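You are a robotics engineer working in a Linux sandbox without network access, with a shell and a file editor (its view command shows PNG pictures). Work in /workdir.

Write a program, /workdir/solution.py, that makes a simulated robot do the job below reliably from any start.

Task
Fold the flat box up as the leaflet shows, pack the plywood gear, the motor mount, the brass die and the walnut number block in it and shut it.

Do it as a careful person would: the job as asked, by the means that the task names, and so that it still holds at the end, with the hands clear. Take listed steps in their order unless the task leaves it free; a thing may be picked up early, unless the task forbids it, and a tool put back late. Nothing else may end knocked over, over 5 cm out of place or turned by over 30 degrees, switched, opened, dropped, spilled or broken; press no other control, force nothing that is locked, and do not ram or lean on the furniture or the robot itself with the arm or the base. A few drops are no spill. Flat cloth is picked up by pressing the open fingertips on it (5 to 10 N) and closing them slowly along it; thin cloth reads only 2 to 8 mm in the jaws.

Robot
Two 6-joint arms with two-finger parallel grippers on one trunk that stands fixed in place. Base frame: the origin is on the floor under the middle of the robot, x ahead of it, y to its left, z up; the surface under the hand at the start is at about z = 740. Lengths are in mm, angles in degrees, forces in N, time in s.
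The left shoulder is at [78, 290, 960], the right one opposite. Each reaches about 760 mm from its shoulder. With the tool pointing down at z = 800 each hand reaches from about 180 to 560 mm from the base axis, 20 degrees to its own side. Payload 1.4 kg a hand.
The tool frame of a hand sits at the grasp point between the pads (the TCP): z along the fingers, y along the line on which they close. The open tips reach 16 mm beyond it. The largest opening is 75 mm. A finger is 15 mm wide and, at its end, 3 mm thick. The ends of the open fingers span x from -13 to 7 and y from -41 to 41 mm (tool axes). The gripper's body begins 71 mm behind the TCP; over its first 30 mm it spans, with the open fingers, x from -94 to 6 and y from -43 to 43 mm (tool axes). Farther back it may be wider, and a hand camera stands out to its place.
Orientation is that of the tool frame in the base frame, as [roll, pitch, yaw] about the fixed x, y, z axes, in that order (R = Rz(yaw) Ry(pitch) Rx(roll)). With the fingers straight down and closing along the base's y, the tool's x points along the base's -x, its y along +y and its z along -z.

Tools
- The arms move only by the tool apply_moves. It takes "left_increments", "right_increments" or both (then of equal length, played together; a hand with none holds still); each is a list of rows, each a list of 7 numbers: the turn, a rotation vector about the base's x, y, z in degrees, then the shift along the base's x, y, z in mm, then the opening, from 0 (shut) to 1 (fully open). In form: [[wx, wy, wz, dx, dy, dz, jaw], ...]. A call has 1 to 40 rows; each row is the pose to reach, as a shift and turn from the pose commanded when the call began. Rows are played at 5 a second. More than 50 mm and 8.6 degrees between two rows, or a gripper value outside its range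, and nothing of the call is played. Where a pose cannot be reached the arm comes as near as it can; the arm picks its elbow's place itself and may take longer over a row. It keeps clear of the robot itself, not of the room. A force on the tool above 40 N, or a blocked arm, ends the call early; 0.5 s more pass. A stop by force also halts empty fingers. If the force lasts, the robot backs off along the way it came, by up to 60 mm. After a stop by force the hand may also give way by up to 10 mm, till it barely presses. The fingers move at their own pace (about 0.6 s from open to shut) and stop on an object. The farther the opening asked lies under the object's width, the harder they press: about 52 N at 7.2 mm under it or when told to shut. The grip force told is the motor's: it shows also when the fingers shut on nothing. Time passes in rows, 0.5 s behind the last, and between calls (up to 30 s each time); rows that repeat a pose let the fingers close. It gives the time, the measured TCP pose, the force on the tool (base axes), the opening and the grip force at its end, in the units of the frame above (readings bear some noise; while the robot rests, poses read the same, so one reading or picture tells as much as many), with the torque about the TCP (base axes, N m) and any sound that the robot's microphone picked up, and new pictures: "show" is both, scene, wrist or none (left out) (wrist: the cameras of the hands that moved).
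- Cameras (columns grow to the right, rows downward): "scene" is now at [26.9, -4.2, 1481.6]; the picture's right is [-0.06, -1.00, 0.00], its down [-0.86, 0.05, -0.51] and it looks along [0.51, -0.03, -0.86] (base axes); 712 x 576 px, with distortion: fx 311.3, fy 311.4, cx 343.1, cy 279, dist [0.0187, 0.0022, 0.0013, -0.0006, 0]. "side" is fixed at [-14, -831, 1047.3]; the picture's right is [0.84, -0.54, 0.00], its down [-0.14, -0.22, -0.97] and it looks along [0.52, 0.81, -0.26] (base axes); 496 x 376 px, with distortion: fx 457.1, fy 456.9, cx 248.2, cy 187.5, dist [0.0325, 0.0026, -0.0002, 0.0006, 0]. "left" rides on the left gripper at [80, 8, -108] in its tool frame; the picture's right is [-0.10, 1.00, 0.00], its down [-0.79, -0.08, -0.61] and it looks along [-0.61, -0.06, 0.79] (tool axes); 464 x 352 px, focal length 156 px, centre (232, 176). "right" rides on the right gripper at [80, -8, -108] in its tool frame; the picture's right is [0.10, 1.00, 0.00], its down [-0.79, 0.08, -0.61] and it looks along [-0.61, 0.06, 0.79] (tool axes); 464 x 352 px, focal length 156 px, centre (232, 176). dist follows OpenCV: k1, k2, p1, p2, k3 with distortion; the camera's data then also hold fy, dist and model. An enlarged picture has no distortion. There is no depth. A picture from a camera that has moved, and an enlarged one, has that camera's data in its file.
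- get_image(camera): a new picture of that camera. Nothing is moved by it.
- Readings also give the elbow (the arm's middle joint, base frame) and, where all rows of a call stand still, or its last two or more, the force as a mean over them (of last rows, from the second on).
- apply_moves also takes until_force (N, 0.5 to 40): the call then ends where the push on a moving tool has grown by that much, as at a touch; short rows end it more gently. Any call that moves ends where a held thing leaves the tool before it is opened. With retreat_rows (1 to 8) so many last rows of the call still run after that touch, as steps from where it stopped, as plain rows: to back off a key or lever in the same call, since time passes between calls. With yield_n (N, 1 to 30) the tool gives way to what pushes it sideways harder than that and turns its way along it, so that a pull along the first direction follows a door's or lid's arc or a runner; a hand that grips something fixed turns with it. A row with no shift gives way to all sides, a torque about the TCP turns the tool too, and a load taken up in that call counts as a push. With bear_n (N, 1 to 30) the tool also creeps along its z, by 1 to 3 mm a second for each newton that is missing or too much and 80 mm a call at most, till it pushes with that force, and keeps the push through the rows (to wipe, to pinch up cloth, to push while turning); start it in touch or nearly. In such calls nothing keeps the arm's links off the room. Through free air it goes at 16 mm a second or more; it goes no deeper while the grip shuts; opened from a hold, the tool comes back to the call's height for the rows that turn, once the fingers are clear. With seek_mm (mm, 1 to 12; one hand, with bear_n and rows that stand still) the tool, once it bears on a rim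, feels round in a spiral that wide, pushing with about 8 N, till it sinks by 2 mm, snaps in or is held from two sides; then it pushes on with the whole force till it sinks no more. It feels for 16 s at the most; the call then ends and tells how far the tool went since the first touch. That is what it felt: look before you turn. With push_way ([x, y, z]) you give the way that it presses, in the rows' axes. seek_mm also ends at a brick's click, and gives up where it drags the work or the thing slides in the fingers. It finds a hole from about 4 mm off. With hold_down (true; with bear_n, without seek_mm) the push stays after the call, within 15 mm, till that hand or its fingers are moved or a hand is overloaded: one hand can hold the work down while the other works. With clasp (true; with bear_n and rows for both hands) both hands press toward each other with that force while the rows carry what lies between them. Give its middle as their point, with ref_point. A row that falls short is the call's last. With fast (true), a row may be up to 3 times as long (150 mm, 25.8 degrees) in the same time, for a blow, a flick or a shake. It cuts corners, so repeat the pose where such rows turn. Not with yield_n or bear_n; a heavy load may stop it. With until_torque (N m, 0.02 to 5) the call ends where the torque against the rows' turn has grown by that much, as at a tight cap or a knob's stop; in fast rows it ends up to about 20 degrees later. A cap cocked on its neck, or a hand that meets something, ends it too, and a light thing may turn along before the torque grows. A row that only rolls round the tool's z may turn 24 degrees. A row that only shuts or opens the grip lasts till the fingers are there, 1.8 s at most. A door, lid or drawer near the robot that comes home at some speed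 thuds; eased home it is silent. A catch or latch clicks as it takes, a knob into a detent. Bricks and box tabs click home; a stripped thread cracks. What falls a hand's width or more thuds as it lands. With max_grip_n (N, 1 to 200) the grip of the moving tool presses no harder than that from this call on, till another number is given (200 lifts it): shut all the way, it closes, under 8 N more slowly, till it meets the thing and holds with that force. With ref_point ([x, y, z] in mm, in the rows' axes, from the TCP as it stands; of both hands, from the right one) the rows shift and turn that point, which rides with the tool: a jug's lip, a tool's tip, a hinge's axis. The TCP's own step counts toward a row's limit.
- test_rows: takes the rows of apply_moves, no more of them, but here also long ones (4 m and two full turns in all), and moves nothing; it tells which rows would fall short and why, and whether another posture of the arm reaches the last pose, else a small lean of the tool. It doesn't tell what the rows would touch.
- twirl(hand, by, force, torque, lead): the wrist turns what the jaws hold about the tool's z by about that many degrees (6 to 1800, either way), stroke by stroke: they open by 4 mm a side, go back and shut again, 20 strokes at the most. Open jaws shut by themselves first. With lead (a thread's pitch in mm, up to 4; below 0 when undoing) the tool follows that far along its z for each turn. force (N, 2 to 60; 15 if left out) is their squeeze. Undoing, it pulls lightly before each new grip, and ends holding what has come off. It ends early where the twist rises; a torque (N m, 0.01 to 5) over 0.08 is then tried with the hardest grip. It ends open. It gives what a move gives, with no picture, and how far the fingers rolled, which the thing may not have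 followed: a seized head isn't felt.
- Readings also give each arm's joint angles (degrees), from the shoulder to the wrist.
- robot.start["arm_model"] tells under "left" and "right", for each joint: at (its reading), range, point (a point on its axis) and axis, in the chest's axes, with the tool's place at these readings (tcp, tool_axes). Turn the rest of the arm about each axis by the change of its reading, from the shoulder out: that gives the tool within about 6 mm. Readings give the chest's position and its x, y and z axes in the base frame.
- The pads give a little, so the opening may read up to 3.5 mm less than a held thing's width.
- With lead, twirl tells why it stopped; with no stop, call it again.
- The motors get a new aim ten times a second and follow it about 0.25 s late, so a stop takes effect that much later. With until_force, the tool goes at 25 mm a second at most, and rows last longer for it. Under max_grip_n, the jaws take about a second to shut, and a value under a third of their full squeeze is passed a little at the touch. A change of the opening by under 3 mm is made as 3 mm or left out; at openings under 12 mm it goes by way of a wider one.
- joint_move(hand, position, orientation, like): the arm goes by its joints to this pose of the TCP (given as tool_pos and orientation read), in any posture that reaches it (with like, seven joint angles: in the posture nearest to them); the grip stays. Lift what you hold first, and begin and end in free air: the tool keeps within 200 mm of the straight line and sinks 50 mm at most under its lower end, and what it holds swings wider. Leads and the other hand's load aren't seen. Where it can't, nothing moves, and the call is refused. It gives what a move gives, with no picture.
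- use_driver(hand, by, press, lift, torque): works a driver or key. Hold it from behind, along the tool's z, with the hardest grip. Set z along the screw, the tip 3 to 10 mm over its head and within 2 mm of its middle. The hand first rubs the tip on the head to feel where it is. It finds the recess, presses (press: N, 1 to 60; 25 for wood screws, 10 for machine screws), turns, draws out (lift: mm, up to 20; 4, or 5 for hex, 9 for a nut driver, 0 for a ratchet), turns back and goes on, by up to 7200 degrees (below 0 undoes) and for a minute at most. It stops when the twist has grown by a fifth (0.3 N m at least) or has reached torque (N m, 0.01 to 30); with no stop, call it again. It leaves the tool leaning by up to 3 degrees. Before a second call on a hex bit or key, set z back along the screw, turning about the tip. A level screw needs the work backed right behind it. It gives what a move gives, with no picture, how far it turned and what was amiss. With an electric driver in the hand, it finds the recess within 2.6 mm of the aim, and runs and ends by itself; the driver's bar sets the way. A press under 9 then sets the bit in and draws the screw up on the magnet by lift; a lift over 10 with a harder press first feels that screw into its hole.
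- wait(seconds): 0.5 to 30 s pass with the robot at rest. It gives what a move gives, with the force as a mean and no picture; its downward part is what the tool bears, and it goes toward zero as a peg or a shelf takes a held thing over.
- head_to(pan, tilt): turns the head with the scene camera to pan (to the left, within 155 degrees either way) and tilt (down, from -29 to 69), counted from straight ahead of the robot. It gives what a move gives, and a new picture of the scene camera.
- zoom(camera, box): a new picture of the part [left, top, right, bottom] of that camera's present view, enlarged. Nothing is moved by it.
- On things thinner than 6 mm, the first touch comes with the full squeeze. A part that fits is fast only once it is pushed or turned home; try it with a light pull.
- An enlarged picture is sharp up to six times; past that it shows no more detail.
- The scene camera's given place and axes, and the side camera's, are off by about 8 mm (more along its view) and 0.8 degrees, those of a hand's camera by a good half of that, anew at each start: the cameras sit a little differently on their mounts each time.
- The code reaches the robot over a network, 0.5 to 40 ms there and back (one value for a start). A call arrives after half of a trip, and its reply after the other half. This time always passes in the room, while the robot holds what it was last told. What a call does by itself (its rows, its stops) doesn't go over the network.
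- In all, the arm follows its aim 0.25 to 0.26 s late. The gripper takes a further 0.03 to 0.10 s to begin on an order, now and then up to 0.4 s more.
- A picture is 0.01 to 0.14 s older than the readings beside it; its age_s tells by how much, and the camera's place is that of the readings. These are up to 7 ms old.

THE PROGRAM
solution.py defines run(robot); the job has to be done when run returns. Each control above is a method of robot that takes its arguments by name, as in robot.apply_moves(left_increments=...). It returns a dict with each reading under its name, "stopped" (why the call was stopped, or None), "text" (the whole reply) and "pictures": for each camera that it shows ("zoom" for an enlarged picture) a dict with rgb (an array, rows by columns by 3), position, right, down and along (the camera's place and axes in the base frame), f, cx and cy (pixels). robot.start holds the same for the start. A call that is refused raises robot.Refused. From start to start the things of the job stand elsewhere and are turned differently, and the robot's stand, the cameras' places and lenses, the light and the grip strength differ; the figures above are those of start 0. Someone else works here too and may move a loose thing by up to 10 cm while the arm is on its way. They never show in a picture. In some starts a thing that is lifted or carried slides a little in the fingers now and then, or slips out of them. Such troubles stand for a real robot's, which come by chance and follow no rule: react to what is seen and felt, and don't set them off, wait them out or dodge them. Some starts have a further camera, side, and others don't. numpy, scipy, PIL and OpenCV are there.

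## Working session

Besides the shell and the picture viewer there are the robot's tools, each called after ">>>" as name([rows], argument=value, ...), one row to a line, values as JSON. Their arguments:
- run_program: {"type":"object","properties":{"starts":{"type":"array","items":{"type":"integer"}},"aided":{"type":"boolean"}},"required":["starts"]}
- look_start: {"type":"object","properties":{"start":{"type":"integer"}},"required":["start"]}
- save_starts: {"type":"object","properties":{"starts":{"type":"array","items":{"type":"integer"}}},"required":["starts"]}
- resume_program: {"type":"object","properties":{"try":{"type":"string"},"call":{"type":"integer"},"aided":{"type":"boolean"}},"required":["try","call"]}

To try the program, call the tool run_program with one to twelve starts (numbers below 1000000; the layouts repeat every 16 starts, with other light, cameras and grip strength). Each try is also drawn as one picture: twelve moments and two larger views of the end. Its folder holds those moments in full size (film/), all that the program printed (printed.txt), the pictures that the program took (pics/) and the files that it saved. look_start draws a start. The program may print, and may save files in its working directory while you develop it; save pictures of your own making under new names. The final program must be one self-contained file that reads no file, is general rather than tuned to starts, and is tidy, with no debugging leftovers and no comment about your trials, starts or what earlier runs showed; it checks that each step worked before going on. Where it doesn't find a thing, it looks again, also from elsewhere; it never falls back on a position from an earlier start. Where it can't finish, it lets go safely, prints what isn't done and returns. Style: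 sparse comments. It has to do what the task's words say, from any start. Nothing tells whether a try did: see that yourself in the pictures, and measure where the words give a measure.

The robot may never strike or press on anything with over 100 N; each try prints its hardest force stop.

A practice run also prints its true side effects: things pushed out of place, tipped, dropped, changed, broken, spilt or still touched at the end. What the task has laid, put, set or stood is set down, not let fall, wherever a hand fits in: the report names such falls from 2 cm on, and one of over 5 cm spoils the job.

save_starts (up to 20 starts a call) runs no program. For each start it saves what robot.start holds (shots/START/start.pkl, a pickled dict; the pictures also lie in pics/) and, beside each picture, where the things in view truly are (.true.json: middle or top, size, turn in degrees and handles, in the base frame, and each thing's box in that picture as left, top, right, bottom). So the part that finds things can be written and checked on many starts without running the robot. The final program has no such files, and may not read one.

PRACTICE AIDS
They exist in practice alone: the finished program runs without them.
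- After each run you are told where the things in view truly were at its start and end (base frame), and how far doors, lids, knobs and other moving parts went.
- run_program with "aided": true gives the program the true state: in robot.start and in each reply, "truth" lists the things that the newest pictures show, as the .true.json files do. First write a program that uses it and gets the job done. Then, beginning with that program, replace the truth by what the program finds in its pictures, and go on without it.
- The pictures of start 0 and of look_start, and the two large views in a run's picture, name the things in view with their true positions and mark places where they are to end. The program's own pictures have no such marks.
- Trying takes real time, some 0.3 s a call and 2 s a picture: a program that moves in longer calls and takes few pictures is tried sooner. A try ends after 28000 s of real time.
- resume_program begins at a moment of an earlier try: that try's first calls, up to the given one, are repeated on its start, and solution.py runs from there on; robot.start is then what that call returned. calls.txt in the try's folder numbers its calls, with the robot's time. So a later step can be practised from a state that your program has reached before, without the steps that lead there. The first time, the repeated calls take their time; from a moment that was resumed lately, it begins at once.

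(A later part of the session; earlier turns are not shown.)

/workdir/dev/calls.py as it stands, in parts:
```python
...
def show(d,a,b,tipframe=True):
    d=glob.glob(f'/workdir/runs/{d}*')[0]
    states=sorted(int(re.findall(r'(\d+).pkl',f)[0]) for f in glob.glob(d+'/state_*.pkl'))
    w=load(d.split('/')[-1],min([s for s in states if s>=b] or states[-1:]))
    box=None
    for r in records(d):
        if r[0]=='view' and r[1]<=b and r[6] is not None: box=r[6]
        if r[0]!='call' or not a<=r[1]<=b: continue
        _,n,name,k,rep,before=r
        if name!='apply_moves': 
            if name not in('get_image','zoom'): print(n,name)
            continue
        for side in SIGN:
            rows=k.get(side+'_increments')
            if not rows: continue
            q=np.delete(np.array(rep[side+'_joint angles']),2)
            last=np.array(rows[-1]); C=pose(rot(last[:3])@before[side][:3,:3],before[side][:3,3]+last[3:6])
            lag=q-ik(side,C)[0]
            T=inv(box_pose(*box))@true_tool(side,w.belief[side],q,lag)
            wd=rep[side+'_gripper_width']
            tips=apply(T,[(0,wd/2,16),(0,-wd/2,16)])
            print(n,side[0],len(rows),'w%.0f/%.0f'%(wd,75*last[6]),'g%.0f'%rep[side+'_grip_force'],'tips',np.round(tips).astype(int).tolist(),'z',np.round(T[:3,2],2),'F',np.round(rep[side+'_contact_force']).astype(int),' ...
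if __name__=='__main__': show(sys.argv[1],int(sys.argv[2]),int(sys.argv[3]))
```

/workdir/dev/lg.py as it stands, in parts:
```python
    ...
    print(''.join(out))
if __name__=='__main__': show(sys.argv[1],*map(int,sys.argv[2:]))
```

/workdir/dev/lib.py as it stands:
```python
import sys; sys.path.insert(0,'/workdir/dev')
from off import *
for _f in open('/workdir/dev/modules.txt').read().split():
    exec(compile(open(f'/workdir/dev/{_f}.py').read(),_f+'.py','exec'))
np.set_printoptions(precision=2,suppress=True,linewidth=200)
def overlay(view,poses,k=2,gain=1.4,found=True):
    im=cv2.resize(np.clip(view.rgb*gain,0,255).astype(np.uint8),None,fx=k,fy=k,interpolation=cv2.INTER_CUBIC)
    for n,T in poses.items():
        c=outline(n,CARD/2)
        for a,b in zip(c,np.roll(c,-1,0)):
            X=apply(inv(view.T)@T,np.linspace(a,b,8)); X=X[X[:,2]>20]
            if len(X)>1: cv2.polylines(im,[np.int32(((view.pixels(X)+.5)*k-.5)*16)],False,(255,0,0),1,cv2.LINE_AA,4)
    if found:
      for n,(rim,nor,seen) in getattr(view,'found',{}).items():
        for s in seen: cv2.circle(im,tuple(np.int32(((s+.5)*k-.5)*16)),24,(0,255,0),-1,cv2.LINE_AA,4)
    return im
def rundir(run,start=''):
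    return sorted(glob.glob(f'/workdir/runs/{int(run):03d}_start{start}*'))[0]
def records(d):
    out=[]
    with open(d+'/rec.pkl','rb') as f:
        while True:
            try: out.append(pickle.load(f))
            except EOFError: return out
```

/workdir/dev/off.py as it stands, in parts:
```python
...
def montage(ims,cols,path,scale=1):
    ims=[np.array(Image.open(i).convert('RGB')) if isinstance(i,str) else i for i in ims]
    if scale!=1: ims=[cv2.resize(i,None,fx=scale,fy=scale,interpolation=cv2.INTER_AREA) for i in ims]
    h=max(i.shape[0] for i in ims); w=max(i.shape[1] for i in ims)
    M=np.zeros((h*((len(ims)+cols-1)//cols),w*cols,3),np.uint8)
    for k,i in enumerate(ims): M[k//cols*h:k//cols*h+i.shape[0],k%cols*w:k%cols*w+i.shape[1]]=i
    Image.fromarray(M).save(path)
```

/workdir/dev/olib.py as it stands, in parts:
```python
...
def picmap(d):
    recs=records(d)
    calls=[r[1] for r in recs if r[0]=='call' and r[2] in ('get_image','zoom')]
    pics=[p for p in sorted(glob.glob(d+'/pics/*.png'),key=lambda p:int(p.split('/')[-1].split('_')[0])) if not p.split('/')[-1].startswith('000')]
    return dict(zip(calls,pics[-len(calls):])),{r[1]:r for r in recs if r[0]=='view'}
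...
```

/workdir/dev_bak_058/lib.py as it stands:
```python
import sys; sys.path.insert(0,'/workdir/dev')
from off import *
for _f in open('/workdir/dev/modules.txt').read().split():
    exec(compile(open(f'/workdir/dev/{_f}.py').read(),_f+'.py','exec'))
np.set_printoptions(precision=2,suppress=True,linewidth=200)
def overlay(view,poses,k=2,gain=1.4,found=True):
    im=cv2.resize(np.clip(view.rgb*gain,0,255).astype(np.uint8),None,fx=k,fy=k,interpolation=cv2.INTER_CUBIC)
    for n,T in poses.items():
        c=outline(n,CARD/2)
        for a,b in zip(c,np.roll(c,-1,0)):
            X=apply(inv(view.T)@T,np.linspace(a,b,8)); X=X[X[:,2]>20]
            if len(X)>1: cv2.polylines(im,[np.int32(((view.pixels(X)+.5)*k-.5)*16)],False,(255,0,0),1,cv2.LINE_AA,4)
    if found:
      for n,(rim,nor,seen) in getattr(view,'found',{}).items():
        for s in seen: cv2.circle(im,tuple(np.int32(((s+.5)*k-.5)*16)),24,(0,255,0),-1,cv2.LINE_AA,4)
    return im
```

```bash
cd /workdir/dev; python3 lg.py 076_start32; echo; echo ======; python3 lg.py 076_start33 380
```

```text
 locT
46 t104 surveyed 367 -73 70 e-1 8 1.6 | s+ 3/0 leaflet 435 -331 gear 691 36 mount 767 -91 die 731 156 block 565 61 8018 586 247 9018 16 -635
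47 t104 s46 prise side+ R 12 12 m53 g0 s+ 17/16
56 t131 s55 prise side+ R 12 12 m61 g0 s+ 32/32
64 t144 s63 bend side+ R 7 7 >> 67 stop r 10 (R hand): 40 N MISHAP stop r 10 (R hand): 40 N ['bend'] m69 g0
72 t155 s71 bend side+ R 11 7 m78 g0 s+ 82/81
81 t177 s80 prise side- R 13 13 m86 g0 s- 11/11
89 t190 s88 prise side- R 13 13 m94 g0 s- 24/26
97 t203 s96 prise side- R 14 14 m102 g0 s- 37/36
105 t216 s104 bend side- R 13 13 m110 g0 s- 84/84
112 t238 relocate prise top  places 31s [(156, 15), (156, 15), (156, 15), (155, 15)]
113 t238 transfer block L 6 6 False @116 L block [564. 61.] e-9,13,1 @124 L block [494. 238.] e-13,11,-0
125 t288 rake gear L 13 @127 L gear [688. 33.] e-10,13,0 @129 L gear [639. 66.] e-9,13,0
130 t303 rake die L 7 @132 L die [730. 153.] e-12,14,0 @134 L die [703. 157.] e-13,12,0
135 t316 rake mount R 5 @137 R mount [766. -89.] e-3,21,2 @139 R mount [709. -96.] e-0,18,2
140 t336 rake mount R 16 @142 R mount [708. -96.] e-1,18,2 @144 R mount [645. -98.] e-2,16,2
145 t348 transfer mount R -10 -0 False @147 R mount [645. -98.] e-2,16,2 @155 R mount [551. -97.] e0,13,1
156 t370 s112 carry [400. 0.] 74.0 R 16 27 m161 g0 s+ 79/79 fe+ -2/-1
164 t383 s163 prise top L 6 -2 m170 g0 top 4/3 inner 6/5
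173 t404 s172 prise top L 6 -2 m178 g0 inner 8/10
181 t418 s180 prise top L 7 -1 m186 g0 top 8/4! inner 11/14
189 t432 s188 sweep back_ear+ R 15 30 settle for ('back_ear+',) m198 g3 s+ 75/76 be+ 93/85!?
207 t476 s206 sweep back_ear- R 11 26 m216 g0 be+ 93/85!? s- 77/76 be- 81/82
219 t511 s218 sweep front_ear+ L 15 31 m229 g0 fe+ 86/86 be+ 93/85!?
232 t546 s231 sweep front_ear- L 10 22 m241 g0 s+ 77/77 be+ 93/85!? fe- 87/85
244 t577 s243 straighten side+ L 16 16 m248 g0 s+ 81/82 be+ 93/85!? s- 75/75
251 t592 s250 straighten side- R 10 10 m255 g0 be+ 94/85!? s- 85/84
258 t609 s257 roll front L -6 2 >> 317 heard: click, click m321 g0 front 90/90 top 78/81 inner 101/98 s+ 90/89 fe+ 90/90 be+ 94/85!? s- 90/89 fe- 90/90 be- 83/82
324 t686 s323 prise flap R 16 16 m329 g0 flap 20/22 be+ 94/85!?
332 t702 s331 prise flap R 16 16 m337 g0 flap 36/36 be+ 85/85
340 t717 s339 bend flap R 11 7 m345 g0 flap 82/81
348 t739 s347 prise wing+ R 8 8 m353 g0 w+ 4/3
356 t756 s355 prise wing+ R 4 4 m361 g0 w+ 13/13
364 t770 s363 prise wing+ R 4 4 m369 g0 w+ 17/23!
372 t784 s371 prise wing+ R 8 8 m377 g0 w+ 36/35
380 t798 s379 bend wing+ R 12 8 m385 g0 top 76/80! w+ 82/82
388 t820 s387 prise wing- R 16 16 m393 g0 w- 17/17
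396 t834 s395 prise wing- R 16 16 m401 g1 w- 32/31
406 t851 s405 bend wing- R 14 14 m411 g0 w- 78/78
414 t875 s413 bend wing- R 14 14 m419 g0 w- 86/85
422 t898 s421 lift back R -2 13 m432 g0 back 13/12 lid 9/29! flap 69/67 fe+ 84/90! w- 87/85
435 t927 no way for [ sweep back ]
435 t927 relocate sweep back  places 6s [(38, 2), (36, 2), (35, 2), (33, 2)]
436 t927 s435 carry [380. -40.] 74.0 L 16 27 m442 g1 front 92/90 lid 8/29! s+ 97/91! w+ 83/81 fe- 87/90
447 t957 s446 sweep back R 0 13 m456 g0 back 35/12! lid 13/12 s+ 90/91 fe+ 86/90
458 t997 pack
459 t997 transfer block L 13 15 True @461 L block [498. 235.] e-9,8,2 @470 L block [356. -5.] e-3,8,2
471 t1028 transfer mount R 5 13 True @474 R mount [551. -99.] e0,11,1 @483 R mount [422. -26.] e-3,9,1
484 t1060 transfer gear L -5 -3 True @486 L gear [642. 67.] e-6,14,0 @496 L gear no
497 t1088 transfer die L -10 -2 True @499 L die [706. 160.] e-10,15,0 @508 L die [404. -82.] e-0,8,0
510 t1113 s509 shut lid R 14 28 >> 534 stop r 2 (R hand): 46 N MISHAP stop r 2 (R hand): 46 N ['shut'] x535 R locT x535 R x542 scene x543 scene locF x542 scene m534 g0 front 90/90 inner 107/102! back 87/90 lid 36/40 flap 68/82! be+ 84/90! w+ 81/74! s- 87/89 be- 82/90! w- 16/85!
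544 t1192 s543 shut lid L 15 29 x546 R x547 scene locF x546 R MISHAP the is not as it was ['shut', 'pin', 'arrive'] x549 scene locT x549 scene x553 scene x554 scene locF x553 scene x556 R x557 scene locF x556 R m547 g1 back 74/46! lid 98/21! flap 3/81! w+ 81/74! w- 16/85!
558 t1244 s557 shut lid L 16 27 x560 R x561 scene locF x560 R MISHAP the is not as it was ['shut', 'pin', 'arrive'] x563 scene x564 scene locF x563 scene x567 scene x568 scene locF x567 scene x572 R x573 scene locF x572 R x575 R x576 scene locF x575 R settle for ('back', 'lid') m561 g3 back 49/19!? lid 10/18!? flap 3/82! w+ 81/74! w- 72/85!
577 t1391 s576 shut lid L 16 26 x579 R locT MISHAP the is not as it was ['shut', 'pin', 'arrive'] m580 g3 back 17/14 lid -6/14! flap 2/81! w+ 57/74! s- 89/89 fe- 86/90 w- 71/85!
589 t1529 no way for [ shut lid ]
589 t1529 relocate shut lid  places 7s []
590 t1529 no way for [ shut lid ]
590 t1529 relocate shut lid  places 6s []
591 t1529 no way for [ shut lid ]
591 t1529 relocate shut lid  places 6s []
592 t1529 no way for [ shut lid ]
592 t1529 relocate shut lid  places 5s []
593 t1529 no way for [ shut lid ]
593 t1529 relocate shut lid  places 8s []
594 t1529 no way for [ shut lid ]
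594 t1529 relocate shut lid  STAGE MISHAP Trouble there is no place where the hands can get at the ['close', 'relocate', 'relocate']
TROUBLE there is no place where the hands can get at the [ persist call close relocate relocate ]
end 1617.5 { back : 14 lid : 14 be- : 82 w- : 85 be+ : 85 fe+ : 90 s- : 89 w+ : 74 inner : 102 top : 77 s+ : 88 flap : 81 fe- : 90 front : 90} 

======

380 t748 s379 bend flap R 14 14 m386 g0 flap 84/84
389 t770 s388 prise wing+ R 1 1 m394 g3 w+ 3/0
404 t800 s403 prise wing- R 15 15 m409 g1 w+ 0/0
414 t819 s413 prise wing+ R -2 -2 m420 g1 top 76/79 w+ 12/11
425 t845 s424 prise wing- R 15 15 m430 g1 w- 2/3
435 t868 s434 prise wing- R 15 15 m440 g1 w- 4/3
445 t891 s444 prise wing- R 16 16 m450 g1 w- 9/10
455 t913 s454 prise wing- R 15 15 m460 g3 s- 88/89
469 t940 s468 prise wing- R 17 17 m474 g2 w- 12/12
481 t963 s480 prise wing- R 16 16 m487 g1 w- 29/29
493 t984 s492 bend wing- R 9 5 m499 g0 w- 79/78
502 t1008 s501 bend wing- R 9 5 m508 g0 w+ 10/11 w- 82/82
511 t1031 no way for [ prise wing+ ]
511 t1031 relocate prise wing+  places 8s [(70, 5), (70, 5), (70, 5), (70, 5)]
512 t1031 s511 carry [400. -60.] 80.0 R 16 27 m517 g0 flap 86/84 s+ 91/92
520 t1052 s519 prise wing+ R 13 13 m525 g1 w+ 23/25 s- 90/89
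530 t1072 s529 prise wing+ R 13 13 m536 g1 w+ 37/38 w- 83/82
542 t1097 s541 bend wing+ R 16 8 m547 g0 w+ 71/71
550 t1121 s549 bend wing+ R 17 9 m555 g0 w+ 77/77
558 t1142 s557 bend wing+ R 18 10 m563 g0 w+ 79/80
566 t1164 s565 lift back R 7 22 m576 g0 back 15/17 flap 71/71 s+ 89/89 fe+ 84/90! w+ 82/80 fe- 85/90!
579 t1195 s578 sweep back R 2 14 m588 g0 back 39/17! lid 3/0
590 t1232 pack
591 t1232 transfer gear L 13 11 True @593 L gear [250. 303.] e-3,-8,0 @602 L gear no
603 t1264 transfer mount L 10 10 True @605 L mount [357. 321.] e-2,-10,-1 @614 L mount [437. -51.] e-8,-10,-1
615 t1293 transfer die L 4 8 True @617 L die [299. 514.] e3,-12,0 @626 L die [364. -99.] e-10,-8,0
627 t1320 transfer block L 8 4 True @629 L block [385. 490.] e3,-12,-0 @638 L block [ 427. -116.] e-8,-10,-3
640 t1349 s639 shut lid R 13 27 x662 R locT x662 R x667 scene locT x667 scene m661 g0 front 92/90 back 66/70! lid 75/22! flap 96/85! fe+ 87/90 fe- 88/91
669 t1416 s668 shut lid L 15 29 x671 R locT x671 R x675 L locT x675 L MISHAP the is not as it was ['shut', 'pin', 'arrive'] x679 L x680 scene locF x679 L x684 scene locT x684 scene m678 g0 back 91/46! lid -4/19! flap 96/85! fe+ 88/90 fe- 85/91! w- 85/82
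686 t1470 s685 shut lid R 16 31 x688 L locT x688 L x692 R locT x692 R MISHAP the is not as it was ['shut', 'pin', 'arrive'] x696 R locT x696 R m695 g0 inner 107/101! back 64/46! lid 2/19! flap 96/85! w+ 85/78! fe- 88/90
702 t1534 s701 shut lid L 17 34 x704 R locT x704 R MISHAP the is not as it was ['shut', 'pin', 'arrive'] m705 g1 inner 107/101! back 44/45 lid 22/19 flap 85/85 w+ 81/78 w- 83/82
710 t1609 s709 shut lid R 19 37 x737 R locT x737 R x742 scene x743 scene locF x742 scene m736 g0 front 88/90 back 74/71 w+ 77/76
744 t1712 s743 shut lid R 18 38 x749 R locT x749 R >> 765 stop r 1 (R hand): 40 N MISHAP stop r 1 (R hand): 40 N ['shut', 'force'] x768 R x769 scene locF x768 R x770 scene x771 scene locF x770 scene x776 scene x777 scene locF x776 scene m767 g0 back 96/3! lid 84/102! flap 86/112! w+ 77/64! s- 99/89!
777 t1802 finished
end 1812.0 { s+ : 89 back : 3 front : 90 be+ : 83 fe+ : 90 top : 77 s- : 89 inner : 102 be- : 84 fe- : 90 w- : 82 lid : 102 flap : 85 w+ : 64} 
```

```bash
cd /workdir/dev; python3 lg.py 076_start41 | cut -c1-420; echo ======; python3 lg.py 076_start40 200| cut -c1-420; echo =====;  python3 lg.py 076_start35 | cut -c1-330
```

```text
 locT >> 27 stop r 13 (L hand): 40 N STAGE MISHAP Mishap stop r 13 (L hand): 40 N ['survey', 'survey', 'calibrate', 'glance'] m27 g0 locT >> 58 stop r 9 (L hand): 40 N STAGE MISHAP Mishap stop r 9 (L hand): 40 N ['survey', 'survey', 'calibrate', 'glance'] m58 g0 locT >> 89 stop r 8 (L hand): 40 N STAGE MISHAP Mishap stop r 8 (L hand): 40 N ['survey', 'survey', 'calibrate', 'glance'] m89 g0 locT >> 120 stop r 10 (L ha
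TROUBLE the arms keep being stopped [ persist ] >> 217 stop r 4 (L hand): 40 N MISHAP stop r 4 (L hand): 40 N ['park']
end 471.6 { s- : 0 back : 0 front : 0 s+ : 0 top : 0 be- : 0 fe- : 0 be+ : 0 fe+ : 0 inner : 0 flap : 0 lid : 0 w+ : 0 w- : 0} 
======

205 t524 s204 roll front L -3 5 >> 276 stop r 3 (R hand): the arm was blocked (hand on something outside) MISHAP stop r 3 (R hand): the arm was blocked (hand on something outside) ['roll', 'press_home'] m281 g1 front 52/53 top 53/33! inner 75/71! s- 84/82
287 t624 s286 roll front L 3 12 MISHAP the is not as it was ['roll', 'pin', 'arrive'] m295 g0 top 44/33! inner 60/71! s- 82/82 fe- 53/84!
298 t652 no way for [ sweep front_ear- ]
298 t652 relocate sweep front_ear-  places 9s []
300 t652 no way for [ sweep front_ear- ]
300 t652 relocate sweep front_ear-  places 10s []
302 t652 no way for [ sweep front_ear- ]
302 t652 relocate sweep front_ear-  places 11s []
304 t652 no way for [ sweep front_ear- ]
304 t652 relocate sweep front_ear-  places 10s []
306 t652 no way for [ sweep front_ear- ]
306 t652 relocate sweep front_ear-  places 9s []
308 t652 no way for [ sweep front_ear- ]
308 t652 relocate sweep front_ear-  STAGE MISHAP Trouble there is no place where the hands can get at the ['fold_up', 'relocate', 'relocate']
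TROUBLE there is no place where the hands can get at the [ persist call fold_up relocate relocate ]
end 724.2 { back : 0 s- : 82 s+ : 80 front : 53 be- : 85 be+ : 85 top : 33 fe- : 84 fe+ : 86 inner : 71 w- : 0 flap : 0 lid : 0 w+ : 0} 
=====
 locT
46 t106 surveyed 334 -205 57 e-5 2 -0.1 | s+ 7/0! leaflet 444 -379 mount 408 26 die 550 -58 block 519 34 7018 480 130 gear 314 56
47 t106 s46 prise side+ R 13 13 m53 g1 s+ 17/16
58 t136 s57 prise side+ R 13 13 m64 g1 s+ 32/31
70 t159 s69 bend side+ R 2 2 m75 g0 s+ 82/82
78 t184 s77 prise side- R 15 15 m83 g1 s- 9/8
88 t201 s87 prise side- R 15 15 m93 g0 s- 22/22
96 t215 s95 prise side- R 15 15 m101 g0 s- 34/34
104 t228 s103 bend side- R 14 14 m109 g0 s- 80/80
111 t250 relocate prise top  places 27s [(85, 9), (72, 7), (53, 6), (10, 1)]
112 t250 transfer gear R 13 13 False @114 R gear [316. 55.] e-8,2,0 @122 R gear [254. -14.] e-7,-1,0
123 t299 transfer mount R 10 10 False @125 R mount [407. 26.] e-8,1,1 @133 R mount [ 252. -589.] e-4,2,-0
134 t326 transfer block L 7 8 False @137 L block [517. 35.] e-10,3,-0 @145 L block [563. 102.] e-9,4,-0
146 t345 transfer die R 9 10 False @148 R die [543. -62.] e-14,-2,0 @156 R die [ 562. -143.] e-13,2,0
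157 t368 s111 carry [ 380. -120.] 68.0 R 16  m162 g0
165 t381 s164 prise top L 2 -6 m171 g0 top 3/4 inner 4/5
174 t399 s173 prise top R 1 -7 m180 g0 front -3/-0 top 8/4 inner 11/8
183 t418 s182 prise top R 2 -6 >> 186 stop r 8 (R hand): 40 N MISHAP stop r 8 (R hand): 40 N ['prise'] m188 g0 front 0/-0 top 5/4 inner 7/8
191 t429 s190 prise top R 3 -5 m197 g1
203 t450 s202 prise top R 5 -3 m208 g0 top 8/6 inner 11/12
211 t465 s210 sweep back_ear- R 13 25 m221 g0 s- 73/73 be- 81/82
224 t502 s223 straighten side- R 16 16 m228 g0 s- 80/80
231 t517 s230 sweep front_ear+ L 15 31 >> 234 stop r 9 (R hand): 40 N MISHAP stop r 9 (R hand): 40 N ['sweep', 'pin'] m236 g0
239 t534 s238 sweep front_ear+ L 16 33 m250 g0 s+ 78/77 fe+ 84/84
253 t568 s252 sweep front_ear- L -2 11 m262 g0 s- 74/74 fe- 86/84
265 t602 s264 straighten side- R 17 17 m269 g0 s- 80/80
272 t618 no way for [ sweep back_ear+ ]
272 t618 relocate sweep back_ear+  places 21s [(64, 5), (10, 2)]
273 t618 s272 carry [ 380. -120.] 68.0 R 16  m278 g0 s+ 79/79
281 t652 s280 sweep back_ear+ R 7 17 settle for ('back_ear+',) m291 g3 s+ 76/76 be+ 86/85?
300 t699 s299 straighten side+ R 16 16 m304 g0 s+ 82/82
307 t717 no way for [ roll front ]
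307 t717 relocate roll front  places 28s [(45, 3), (44, 3), (43, 3), (42, 3)]
308 t717 s307 carry [ 360. -100.] 68.0 R 16  m313 g0
316 t756 s315 roll front L -1 7 >> 388 stop r 3 (R hand): the arm was blocked (hand on something outside) MISHAP stop r 3 (R hand): the arm was blocked (hand on something outside) ['roll', 'press_home'] m393 g0 front 51/53 top 66/33! inner 92/71!
396 t848 s395 roll front L 1 12 MISHAP the is not as it was ['roll', 'pin', 'arrive'] m405 g1 front 52/53 top 44/33! inner 62/71! fe- 50/84!
410 t878 no way for [ sweep front_ear- ]
410 t878 relocate sweep front_ear-  places 9s []
412 t878 no way for [ sweep front_ear- ]
412 t878 relocate sweep front_ear-  places 10s []
414 t878 no way for [ sweep front_ear- ]
414 t878 relocate sweep front_ear-  places 9s []
416 t878 no way for [ sweep front_ear- ]
416 t878 relocate sweep front_ear-  places 9s []
418 t878 no way for [ sweep front_ear- ]
418 t878 relocate sweep front_ear-  places 9s []
420 t878 no way for [ sweep front_ear- ]
420 t878 relocate sweep front_ear-  STAGE MISHAP Trouble there is no place where the hands can get at the ['fold_up', 'relocate', 'relocate']
TROUBLE there is no place where the hands can get at the [ persist call fold_up relocate relocate ]
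end 948.1 { back : 0 s+ : 82 s- : 80 be+ : 85 be- : 81 front : 53 top : 33 lid : 0 fe+ : 84 fe- : 84 flap : 0 w- : 0 w+ : 0 inner : 71} 
```

```bash
cd /workdir/dev; export OMP_NUM_THREADS=1 OPENBLAS_NUM_THREADS=1; sed -i "s/,'q',np.round(q).astype(int), (rep/,*(['q',np.round(q).astype(int)] if 'q' in sys.argv else []), (rep/; s/'lag',np.round(lag,1)/'lag',np.round(lag).astype(int)/; s/'tips',np.round(tips).astype(int).tolist()/np.round(tips if wd>3 else tips[0]).astype(int).tolist()/" calls.py; cat olib.py; python3 calls.py 076_start32 509 535; echo; python3 calls.py 076_start33 639 661; for s in 38 39 42 43; do python3 lg.py 076_start$s | grep -A0 "shut lid" | cut -c1-330 | head -3; done
```

```text
from lib import *
import os
os.chdir('/tmp')
exec(open('/workdir/dev/hooks.py').read()); exec(open('/workdir/dev/dev.py').read())
def load(d,call):
    d=glob.glob(f'/workdir/runs/{d}*')[0]
    w=_unstate(pickle.load(open(f'{d}/state_{call}.pkl','rb')),{}); w.views=[]
    return w
def picmap(d):
    recs=records(d)
    calls=[r[1] for r in recs if r[0]=='call' and r[2] in ('get_image','zoom')]
    pics=[p for p in sorted(glob.glob(d+'/pics/*.png'),key=lambda p:int(p.split('/')[-1].split('_')[0])) if not p.split('/')[-1].startswith('000')]
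    return dict(zip(calls,pics[-len(calls):])),{r[1]:r for r in recs if r[0]=='view'}
def getview(w,maps,call):
    r=maps[1][call]; v=View(loadpic(maps[0][call]),w.gains[r[2]]); v.name,v.q,v.lag,v.call=r[2],r[3],r[4],call
    v.T=w.belief.camera(v,w.belief[v.name]); v.truth=r[5:7]
    return v
def shots(d,state,calls,k=1.5,path='/tmp/a.png',cols=3):
    w=load(d,state); maps=picmap(glob.glob(f'/workdir/runs/{d}*')[0]); ims=[]
    for c in calls:
        v=getview(w,maps,c); im=overlay(v,w.belief.panels(),k=k*464/v.size[0],found=False); cv2.putText(im,str(c),(4,18),0,0.6,(255,255,0),2); ims.append(im)
    montage(ims,min(cols,len(ims)),path)
511 l 23 w0/0 g40 [96, 8, 100] z [-0.5 -0.3 -0.8] F [ 2 -2 -1] lag [ 0  2 -1  1 -1 -1] 
513 l 7 w0/0 g40 [89, 13, 48] z [-0.5 -0.3 -0.8] F [ 0  2 13] lag [ 0 -4 -2 -2 -4  1] 
514 r 7 w0/0 g35 [-261, -7, 121] z [ 0.3  0.  -1. ] F [0 1 2] lag [ 0  0 -1  1  1 -1] 
516 r 27 w0/0 g36 [-20, 1, 116] z [ 0.2  0.  -1. ] F [-5 -8  7] lag [-2 -2  1  5  0 -2] 
517 r 2 w0/0 g36 [-18, 1, 114] z [ 0.2  0.  -1. ] F [ -5 -12  16] lag [-2 -5  0  8  0 -3] 
518 r 1 w0/0 g36 [-17, 0, 114] z [ 0.2  0.  -1. ] F [ -6 -16  22] lag [-3 -6 -1 12  0 -3] 
519 r 1 w0/0 g36 [-17, 0, 114] z [ 0.2  0.  -1. ] F [ -6 -16  22] lag [-3 -6 -1 12  0 -3] 
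520 r 1 w0/0 g35 [-17, 1, 114] z [ 0.2  0.  -1. ] F [ -6 -17  22] lag [-3 -6 -1 12  0 -3] 
521 l 14 w0/0 g39 [90, 9, 78] z [-0.5 -0.3 -0.8] F [ 2  4 -2] lag [-2 -1 -1  2  2 -2] 
522 l 1 w0/0 g40 [90, 9, 77] z [-0.5 -0.3 -0.8] F [ 2  4 -1] lag [-1 -1  0  2  2 -2] 
523 l 1 w0/0 g39 [86, 9, 78] z [-0.5 -0.3 -0.8] F [ 2  4 -3] lag [-2  0  0  2  4 -3] 
524 l 1 w0/0 g40 [84, 9, 76] z [-0.5 -0.3 -0.8] F [ 4  6 -4] lag [-3  0  0  2  6 -3] 
525 l 1 w0/0 g40 [80, 10, 77] z [-0.5 -0.3 -0.8] F [ 4  7 -6] lag [-3  1  1  2  8 -4] 
526 l 2 w0/0 g40 [77, 10, 73] z [-0.5 -0.3 -0.8] F [ 3  5 -6] lag [-2  0  0  3  8 -1] 
526 r 2 w0/0 g36 [25, -2, 113] z [ 0.4  0.  -0.9] F [-5 -8 17] lag [-1 -5 -1  5 -4 -1] 
527 l 2 w0/0 g40 [70, 9, 70] z [-0.6 -0.3 -0.8] F [ 3  3 -4] lag [-1  0  0  2  6 -1] 
527 r 2 w0/0 g35 [26, -2, 112] z [ 0.4  0.  -0.9] F [-2 -9 26] lag [-1 -7 -4  5 -6 -1] 
528 l 2 w0/0 g40 [69, 9, 70] z [-0.6 -0.3 -0.8] F [ 2  2 -3] lag [-1  0  0  2  6 -1] 
528 r 2 w0/0 g36 [25, -1, 107] z [ 0.4  0.  -0.9] F [ -3 -11  29] lag [-1 -8 -4  6 -7 -1] 
529 l 6 w0/0 g40 [130, 10, 101] z [-0.5 -0.3 -0.8] F [-1 -1 -1] lag [ 0  2  1 -1  1  1] 
530 r 1 w0/0 g36 [26, -1, 107] z [ 0.4  0.  -0.9] F [ -5 -12  31] lag [-1 -9 -4  6 -7 -1] 
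531 r 1 w0/0 g36 [25, 1, 105] z [ 0.4  0.  -0.9] F [ -6 -13  34] lag [-2 -9 -4  7 -9 -1] 
532 r 1 w0/0 g35 [26, 1, 105] z [ 0.4  0.  -0.9] F [ -5 -12  33] lag [-2 -9 -4  7 -9 -1] 
533 r 1 w0/0 g36 [26, 0, 106] z [ 0.4  0.  -0.9] F [ -5 -12  34] lag [-2 -9 -4  7 -9 -1] 
534 r 3 w0/0 g0 [30, -4, 110] z [ 0.4  0.  -0.9] F [0 0 1] lag [ -2 -13  -6   6 -12   0] stopped in row 2 (right hand):

641 l 14 w0/0 g37 [80, 12, 99] z [-0.5 -0.3 -0.8] F [ 3 -1 -1] lag [ 0  2 -1  1  1  1] 
643 l 7 w0/0 g37 [71, 15, 49] z [-0.5 -0.3 -0.8] F [ 0  2 13] lag [ 0 -4 -2 -2 -4  1] 
644 r 11 w0/0 g38 [-292, 10, 110] z [ 0.3 -0.5 -0.8] F [ 2 -2  0] lag [ 0  1 -1  1 -1  1] 
646 r 28 w0/0 g38 [-37, 1, 115] z [ 0.3 -0.5 -0.8] F [ -6 -10  10] lag [-2 -3  1  3  1 -2] 
647 r 2 w0/0 g38 [-32, -31, 113] z [ 0.2 -0.6 -0.7] F [ -2 -10   8] lag [-3 -3  0  0  6 -2] 
648 r 1 w0/0 g38 [-29, -30, 113] z [ 0.3 -0.6 -0.7] F [ -2 -15  13] lag [-4 -4  0 -2 10 -2] 
649 r 1 w0/0 g38 [-29, -29, 113] z [ 0.3 -0.6 -0.7] F [ -2 -15  12] lag [-4 -4 -1 -2 10 -2] 
650 r 1 w0/0 g38 [-28, -30, 113] z [ 0.3 -0.6 -0.7] F [ -1 -16  14] lag [-4 -4 -1 -2 10 -2] 
651 l 14 w0/0 g38 [59, 11, 88] z [-0.5 -0.3 -0.8] F [-3  3  0] lag [-1 -1  1  2 -1 -1] 
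652 l 1 w0/0 g37 [58, 11, 88] z [-0.5 -0.3 -0.8] F [-2  2  0] lag [ 0 -1  1  1 -1 -1] 
653 l 1 w0/0 g37 [57, 11, 89] z [-0.5 -0.3 -0.8] F [-2  2  1] lag [ 0 -1  1  1 -1 -1] 
654 l 2 w0/0 g37 [59, 13, 75] z [-0.5 -0.3 -0.8] F [0 0 2] lag [ 0 -2  0  0  2  1] 
654 r 2 w0/0 g39 [5, 24, 81] z [ 0.4 -0.5 -0.8] F [ 1 -3  2] lag [-1 -1 -1  1  1 -1] 
655 l 2 w0/0 g37 [59, 13, 65] z [-0.6 -0.3 -0.8] F [0 0 1] lag [ 0 -2  0  1  1  1] 
655 r 2 w0/0 g38 [1, 25, 70] z [ 0.3 -0.5 -0.8] F [-1 -1  3] lag [ 0 -1 -1  1  0 -1] 
656 l 2 w0/0 g37 [63, 10, 64] z [-0.6 -0.3 -0.8] F [0 0 2] lag [ 0 -1 -1  1  1  1] 
656 r 2 w0/0 g38 [-1, 14, 66] z [ 0.3 -0.5 -0.8] F [0 0 2] lag [ 0 -1 -1  2 -1 -1] 
657 l 6 w0/0 g37 [114, 8, 100] z [-0.5 -0.3 -0.8] F [ 0 -1 -2] lag [ 0  2  1 -1  1  1] 
658 r 1 w0/0 g38 [-2, 7, 62] z [ 0.3 -0.5 -0.8] F [ 0 -1  2] lag [ 0 -1 -1  2  0 -1] 
659 r 4 w0/0 g38 [-28, 29, 16] z [ 0.2 -0.4 -0.9] F [0 0 1] lag [ 0 -1  0 -1  0  0] 
660 wait
661 r 6 w0/0 g38 [-5, 2, 102] z [ 0.3 -0.5 -0.8] F [ 0 -1 -2] lag [ 0  1  1 -2  1 -1] 
621 t1331 s620 shut lid R 13 26 x626 R locT x646 R locT x646 R x648 scene x649 scene locF x648 scene x654 L locT m645 g2 back 87/70! lid 86/22! flap 62/54! s- 89/89 be- 86/85
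658 t1425 s657 shut lid L 15 29 x660 R x661 scene locF x660 R MISHAP the is not as it was ['shut', 'pin', 'arrive'] m661 g2 back 83/73! lid 91/19!
668 t1486 s667 shut lid L 17 32 x670 R x671 scene locF x670 R MISHAP the is not as it was ['shut', 'pin', 'arrive'] m671 g0 back 80/28! lid 97/23! w+ 64/77! w- 85/75!
880 t1748 s879 shut lid R 14 27 >> 905 stop r 2 (R hand): 44 N MISHAP stop r 2 (R hand): 44 N ['shut'] x906 R locT x911 R locT x916 R locT m905 g3 top 73/80! back 89/90 lid 87/21! flap 76/85! s+ 89/89
918 t1893 s917 shut lid R 16 29 m937 g0 top 72/80! back 40/42 lid 23/21 flap 76/85! w+ 77/75 fe- 82/90!
940 t1971 s939 shut lid R 15 31 >> 961 stop r 1 (R hand): the arm was blocked (hand on something outside) MISHAP stop r 1 (R hand): the arm was blocked (hand on something outside) ['shut', 'force'] x963 scene locT x967 R x968 scene locF x967 R m961 g1 top 72/80! back 90/90 lid 90/18! flap 76/85! fe- 83/90! be- 84/90!
765 t1641 s764 shut lid R 14 27 >> 789 stop r 3 (R hand): the arm was blocked (hand on something outside) MISHAP stop r 3 (R hand): the arm was blocked (hand on something outside) ['shut'] x790 R locT x790 R x797 scene x798 scene locF x797 scene m789 g0 back 90/90 lid 36/41! fe+ 87/90 s- 86/89 fe- 87/90 be- 84/90!
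799 t1740 s798 shut lid L 15 28 x801 R locT x801 R MISHAP the is not as it was ['shut', 'pin', 'arrive'] m802 g0 back 78/69! lid 97/30! flap 28/82! s+ 85/88 w+ 76/72
805 t1750 s804 shut lid R 15 28 x810 R x811 scene locF x810 R MISHAP the is not as it was ['shut', 'pin', 'arrive'] x814 R locT x814 R x816 scene locT x820 scene locT m813 g0 back 89/88 lid 90/32! flap 30/82! s+ 93/89!
514 t1099 s513 shut lid R 13 27 m541 g0 top 74/80! back 90/90 lid 90/92 flap 62/88!
```

```bash
cd /workdir/dev; export OMP_NUM_THREADS=1 OPENBLAS_NUM_THREADS=1; cat model.py; python3 lg.py 076_start43 300 | cut -c1-200 | grep -E "wing|back|flap"; cat > t5.py <<'E'
from olib import *
import sys
def pics(d,calls,cols=3,w=520):
    d=glob.glob(f'/workdir/runs/{d}*')[0]; m=picmap(d)[0]; ims=[]
    for c in calls:
        c=min([k for k in m if k>=c]); im=np.array(Image.open(m[c]).convert('RGB')); im=cv2.resize(im,(w,int(w*0.78)),interpolation=cv2.INTER_AREA if im.shape[1]>w else cv2.INTER_CUBIC)
        im=np.clip(im*(125/im.mean()),0,255).astype(np.uint8); cv2.putText(im,str(c),(4,18),0,0.6,(255,255,0),2); ims.append(im)
    montage(ims,min(cols,len(ims)),'/tmp/a.png')
if __name__=='__main__': pics(sys.argv[1],list(map(int,sys.argv[2:])))
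E
python3 t5.py 076_start32 509 515 535 538 542 543
```

```text
TABLE_Z = 740.0
CARD = 2.8
FLOOR_Z = TABLE_Z + CARD / 2


def mirrored(half):
    return half + [(u, -v) for u, v in half[::-1]]


def make_panels():
    """name: (parent, point on the crease, outward direction, outline), on the flat blank."""
    panels = {
        'base': (None, None, None, mirrored([(81.5, 86.5), (-81.5, 86.5)])),
        'front': ('base', (81.5, 0), (1, 0), mirrored([(132.5, 87.7), (88, 87.7), (81.5, 86.5)])),
        'top': ('front', (132.5, 0), (1, 0), mirrored([(139.5, 83.4), (132.5, 83.4)])),
        'inner': ('top', (139.5, 0), (1, 0), mirrored(
            [(187.7, 30), (190.8, 32), (190.8, 63), (187.7, 65), (187.7, 80.5), (139.5, 83.2)])),
        'back': ('base', (-81.5, 0), (-1, 0), mirrored([(-81.5, 86.3), (-132.7, 86.3)])),
        'lid': ('back', (-132.7, 0), (-1, 0), mirrored([(-132.7, 82.5), (-285.7, 82.5)])),
        'flap': ('lid', (-285.7, 0), (-1, 0), mirrored([(-285.7, 77), (-328, 65.7)])),
    }
    ear = [(78.5, 89.6), (137, 89.6), (137, 125.3), (117, 135.2), (78.5, 135.2)]
    wing = [(-139, 82.4), (-140.5, 90), (-146, 100), (-157, 109.5), (-171, 118.3), (-185.3, 125),
            (-261.7, 125), (-278.5, 82.4)]
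    for s, tag in ((1, '+'), (-1, '-')):
        panels['side' + tag] = ('base', (0, 86.5 * s), (0, s), [
            (78.5, 86.5 * s), (78.5, 137 * s), (-78.5, 137 * s), (-78.5, 86.5 * s)])
        for e, name in ((1, 'front_ear'), (-1, 'back_ear')):
            panels[name + tag] = ('side' + tag, (78.5 * e, 0), (e, 0), [(u * e, v * s) for u, v in ear])
        panels['wing' + tag] = ('lid', (0, 82.4 * s), (0, s), [(u, v * s) for u, v in wing])
    return panels


PANELS = make_panels()


CREASES = [name for name in PANELS if name != 'base']
# On the flat blank: x along the crease, y outward over its panel.
CREASE_FRAMES = {name: pose(np.c_[np.cross(vec(*out, 0), UP), vec(*out, 0), UP], (*point, 0))
                 for name, (parent, point, out, _) in PANELS.items() if parent}


def panel_poses(box, angles):
    """Each panel's pose; an angle may be an array."""
    poses = {'base': box}
    for name, frame in CREASE_FRAMES.items():
        poses[name] = poses[PANELS[name][0]]
        if np.any(angles.get(name, 0)):
            poses[name] = poses[name] @ frame @ poses_of(turns(0, angles[name]), 0) @ inv(frame)
    return poses


def hangs_from(name, others):
    return name in others or name != 'base' and hangs_from(PANELS[name][0], others)


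def box_pose(x, y, heading):
    return pose(rz(heading), (x, y, FLOOR_Z))


def outline(name, z=0.0):
    flat = np.array(PANELS[name][3], float)
    return np.c_[flat, np.full(len(flat), z)]


def outline_samples(step=6.0):
    """Points along every panel's rim, with the rim's direction."""
    samples = {}
    for name in PANELS:
        corners, points, along = outline(name), [], []
        for a, b in zip(corners, np.roll(corners, -1, 0)):
            n = int(np.linalg.norm(b - a) / step)
            points += [a + (b - a) * (i + 0.5) / n for i in range(n)]
            along += [unit(b - a)] * n
        samples[name] = np.array(points), np.array(along)
    return samples


RIMS = outline_samples()
BLANK_CORNER, BLANK = vec(-332, -141), np.zeros((527, 282), np.uint8)
for number, panel_name in enumerate(PANELS, 1):
    cv2.fillPoly(BLANK, [np.int32((outline(panel_name)[:, 1::-1] - BLANK_CORNER[::-1] - 0.5) * 16)], number, shift=4)


def nearest_card(poses, eye, points):
    """How far along the rays from the eye through these points the first card lies; 1 is at the point."""
    depth = np.full(points.shape[:-1], np.inf)
    for number, T in enumerate(poses.values(), 1):
        start = seen_from(T, eye[..., None, :])
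        ray = seen_from(T, points) - start
        t = -start[..., 2] / (ray[..., 2] + 1e-9)
        cell = np.clip(start[..., :2] + t[..., None] * ray[..., :2] - BLANK_CORNER, 0, np.array(BLANK.shape) - 1).astype(int)
        depth = np.where((BLANK[cell[..., 0], cell[..., 1]] == number) & (t > 0), np.minimum(t, depth), depth)
    return depth
318 t666 s317 prise flap R 16 16 m323 g1 flap 25/26
328 t686 s327 prise flap R 16 16 m333 g0 flap 40/40 s+ 88/89
336 t702 s335 bend flap R 14 14 m341 g0 flap 83/84
344 t724 s343 prise wing+ R 7 7 settle for ('wing+',) m349 g3 w+ 3/1? fe- 76/90!
359 t753 s358 prise wing+ R 6 6 m365 g1 w+ 7/4 fe- 77/90!
370 t780 s369 prise wing+ R 5 5 m375 g0 w+ 19/19 fe- 77/90!
378 t799 s377 prise wing+ R 6 6 m383 g1 top 76/80! w+ 35/34 fe- 77/90!
388 t817 s387 bend wing+ R 10 6 m393 g0 w+ 81/82 fe- 78/90!
396 t840 s395 prise wing- R 16 16 m401 g1 w+ 83/81 fe- 78/90! w- 10/12
406 t858 s405 prise wing- R 16 16 m411 g1 flap 85/83 s+ 90/89 fe- 78/90! w- 28/28
416 t877 s415 prise wing- R 16 16 m421 g0 fe- 78/90! w- 44/42
424 t891 s423 bend wing- R 13 13 m429 g0 fe- 79/90! w- 84/84
432 t913 s431 lift back R 6 21 m441 g0 back 15/17 lid 1/11! flap 71/70 fe+ 85/90! fe- 80/90!
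444 t942 s443 sweep back R 3 15 m453 g0 back 39/17! fe- 80/90!
514 t1099 s513 shut lid R 13 27 m541 g0 top 74/80! back 90/90 lid 90/92 flap 62/88!
end 1167.8 { s+ : 90 be+ : 90 fe+ : 90 w+ : 88 back : 90 front : 90 top : 80 inner : 99 lid : 92 flap : 88 w- : 88 be- : 90 s- : 90 fe- : 90} 
```

View /tmp/a.png

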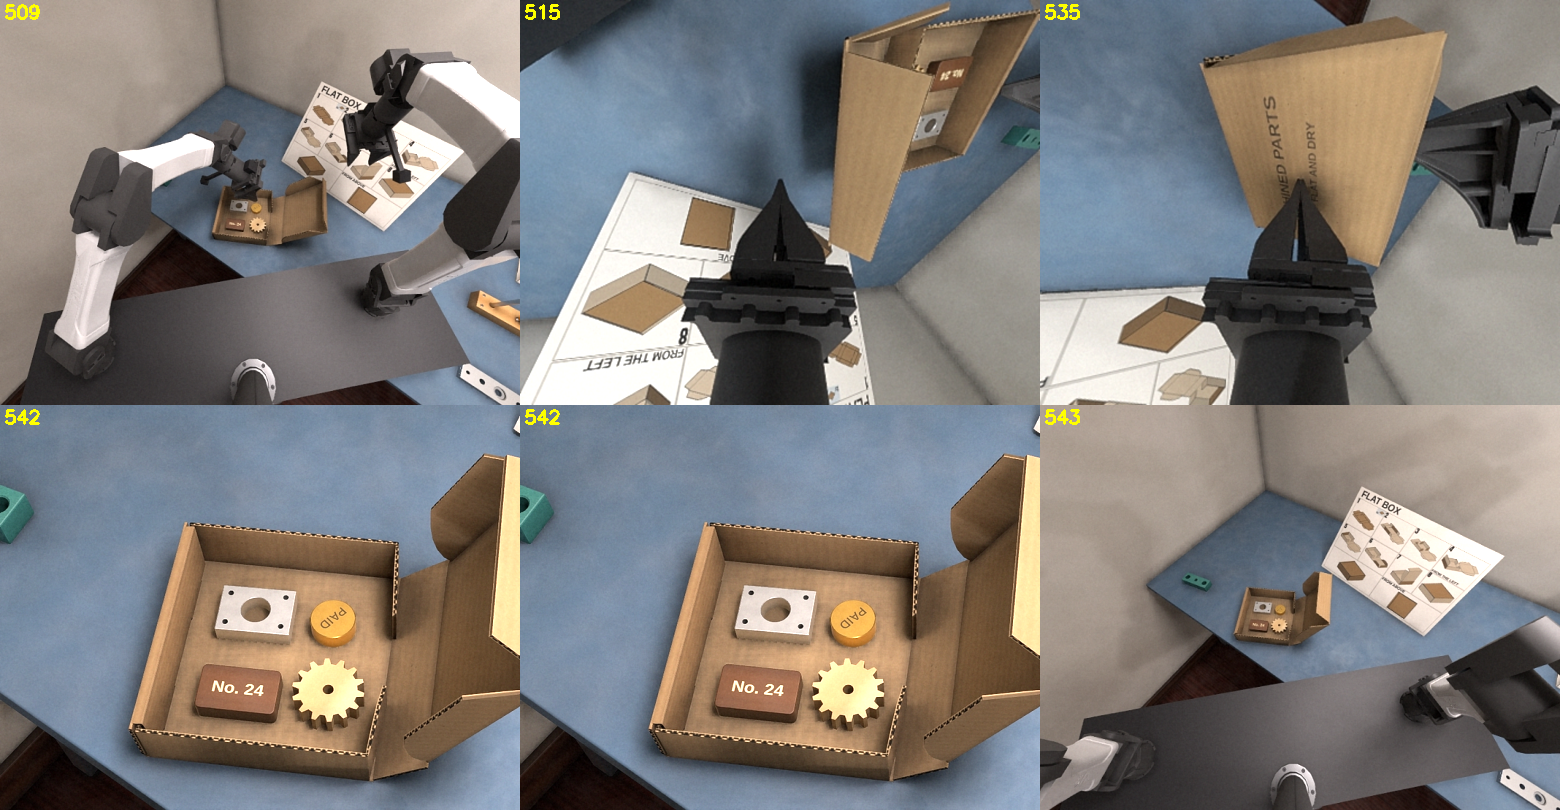

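```bash
cd /workdir/dev; export OMP_NUM_THREADS=1 OPENBLAS_NUM_THREADS=1; python3 calls.py 076_start40 266 280; echo; python3 calls.py 076_start35 380 389; for s in 32 33 34 36 37 38 39 42 43; do echo "== $s"; python3 lg.py 076_start$s | grep -E "roll front" | cut -c1-260; done
```

```text
266 r 9 w0/0 g39 [-39, -22, 87] z [ 0.2 -0.1 -1. ] F [-1  0 -1] lag [ 0  2  1 -1 -1  0] 
267 joint_move
268 r 14 w0/0 g39 [73, -61, 84] z [ 0.4  0.2 -0.9] F [-5 -2 -1] lag [ 0 -2  2 -1  1  1] 
270 r 3 w0/0 g40 [75, -62, 57] z [ 0.4  0.2 -0.9] F [1 0 2] lag [ 0 -2  0  1  1  1] 
271 r 3 w0/0 g39 [74, -60, 52] z [ 0.4  0.2 -0.9] F [ 2  0 13] lag [ 0 -5 -2  0 -1  1] 
272 r 3 w0/0 g39 [74, -60, 51] z [ 0.4  0.2 -0.9] F [ 0 -2 19] lag [ 0 -8 -3 -1 -2  1] 
273 r 3 w0/0 g39 [74, -60, 50] z [ 0.4  0.2 -0.9] F [ 0 -3 22] lag [ 0 -9 -4 -1 -3  1] 
274 r 3 w0/0 g39 [73, -58, 47] z [ 0.4  0.2 -0.9] F [-1 -4 28] lag [ -1 -10  -5   0  -4   1] 
275 r 3 w0/0 g39 [72, -57, 43] z [ 0.4  0.2 -0.9] F [ 3  0 28] lag [ -1 -10  -5  -1  -5   1] 
276 r 3 w0/0 g40 [74, -61, 54] z [ 0.4  0.2 -0.9] F [-1  0  6] lag [ -1 -13  -6  -1  -6   1] stopped in row 3 (right hand):
277 l 5 w75/75 g0 [[115, 57, 28], [40, 57, 26]] z [ 0.  -0.4 -0.9] F [ 0  0 -2] lag [ 0  2  1 -1  0  0] 
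278 l 3 w75/75 g0 [[112, 55, 28], [37, 55, 27]] z [ 0.  -0.4 -0.9] F [-2  3  0] lag [ 0 -1  1  1  1  0] 
279 l 6 w75/75 g0 [[114, 62, 97], [39, 62, 95]] z [ 0.  -0.4 -0.9] F [ 1  0 -3] lag [-1  1  1 -2 -1 -1] 
280 r 3 w0/0 g39 [82, -60, 57] z [ 0.4  0.2 -0.9] F [0 0 2] lag [0 2 1 1 1 0] 

380 r 14 w0/0 g45 [76, -57, 83] z [ 0.3  0.2 -0.9] F [-5 -3 -1] lag [ 0 -1  0 -1  1  1] 
382 r 3 w0/0 g45 [74, -51, 56] z [ 0.3  0.2 -0.9] F [ 1 -1  1] lag [ 0 -1 -1  1  1  1] 
383 r 3 w0/0 g45 [73, -50, 52] z [ 0.3  0.2 -0.9] F [ 2  0 14] lag [ 0 -4 -2  0 -1  1] 
384 r 3 w0/0 g45 [73, -49, 50] z [ 0.3  0.2 -0.9] F [ 2  0 20] lag [ 0 -7 -3  0 -2  1] 
385 r 3 w0/0 g45 [71, -47, 48] z [ 0.3  0.2 -0.9] F [ 3  0 24] lag [ 0 -8 -4  0 -3  1] 
386 r 3 w0/0 g46 [70, -47, 47] z [ 0.3  0.2 -0.9] F [-1 -2 26] lag [ 0 -9 -4  1 -3  1] 
387 r 3 w0/0 g45 [70, -47, 45] z [ 0.3  0.2 -0.9] F [ 3  1 29] lag [  0 -10  -5   0  -4   2] 
388 r 3 w0/0 g45 [73, -51, 53] z [ 0.3  0.2 -0.9] F [ 0 -1  7] lag [  0 -12  -6   0  -5   2] stopped in row 3 (right hand):
389 l 5 w75/75 g0 [[112, 56, 28], [37, 55, 27]] z [ 0.  -0.4 -0.9] F [ 0  0 -2] lag [0 2 1 0 0 0] 
== 32
258 t609 s257 roll front L -6 2 >> 317 heard: click, click m321 g0 front 90/90 top 78/81 inner 101/98 s+ 90/89 fe+ 90/90 be+ 94/85!? s- 90/89 fe- 90/90 be- 83/82
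== 33
230 t554 s229 roll front L -3 5 m311 g0 front 49/53 top 65/33! inner 92/72! fe+ 86/86
314 t645 s313 roll front L 4 14 >> 354 heard: click, click m358 g0 front 89/90 top 78/79 inner 101/100 s+ 90/89 fe+ 90/90 s- 90/89 fe- 90/90
== 34
301 t714 s300 roll front L -4 8 x361 R locT x361 R >> 367 heard: click, click m371 g0 front 90/90 top 78/80 inner 101/100 s+ 89/89 fe+ 90/90 s- 90/89 fe- 89/90
== 36
276 t662 s275 roll front L 3 9 >> 353 heard: click, click m357 g0 front 90/90 top 78/80 inner 101/99 s+ 88/89 fe+ 90/90 s- 90/89 fe- 90/90
== 37
255 t616 s254 roll front L -7 1 >> 319 heard: click, click m323 g0 front 90/90 top 78/79 inner 101/100 s+ 89/89 s- 90/89 fe- 87/90
== 38
314 t706 s313 roll front L -6 6 >> 380 heard: click, click >> 383 L hand : row 3 (row 3: the arm would meet the other arm; short by 4.0 mm and 0.0 degrees) MISHAP a pose is out of reach ['roll'] m388 g0 front 90/90 top 78/80 inner 101/99 s+ 90/89 fe+ 88/90 s- 
== 39
306 t723 s305 roll front L 2 8 MISHAP the front wall does not roll over ['roll'] m372 g0 front 52/53 top 65/47! inner 92/28!
375 t797 s374 roll front L 6 17 >> 402 stop r 1 (L hand): 40 N MISHAP stop r 1 (L hand): 40 N ['roll', 'force'] m407 g0 top 66/50! inner 92/30!
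410 t844 s409 roll front L 6 16 MISHAP the front wall does not roll over ['roll'] >> 442 L hand : row 4 (row 4: the arm would meet the other arm; short by 15.0 mm and 0.0 degrees) m445 g1 top 65/51! inner 92/30!
450 t902 s449 roll front L 10 20 MISHAP the front wall does not roll over ['roll'] m477 g0 top 65/51! inner 92/30! fe+ 91/85!
480 t948 s479 roll front L 8 21 MISHAP the front wall does not roll over ['roll'] m510 g1 top 65/51! inner 92/30!
515 t999 s514 roll front L 7 18 m559 g0 front 90/90 top 41/70! inner 57/109! s+ 89/88 fe+ 86/90 s- 89/88
562 t1065 s561 roll front L 14 27 m608 g1 top 35/70! inner 49/107!
614 t1146 s613 roll front L 8 26 >> 662 heard: click, click >> 663 L hand : row 4 (row 4: the arm would meet the other arm; short by 14.0 mm and 0.0 degrees) MISHAP a pose is out of reach ['roll'] >> 666 L hand : row 1 (row 1: the arm would meet the other arm;
== 42
366 t825 s365 roll front L -5 3 >> 427 heard: click, click m431 g0 front 90/90 top 78/80 inner 101/99 s+ 90/89 fe+ 90/90 s- 90/89 fe- 90/90
== 43
241 t578 s240 roll front L -8 -0 >> 311 heard: click, click m315 g0 front 90/90 top 78/80 inner 101/99 s+ 90/89 fe+ 90/90 s- 89/89
```

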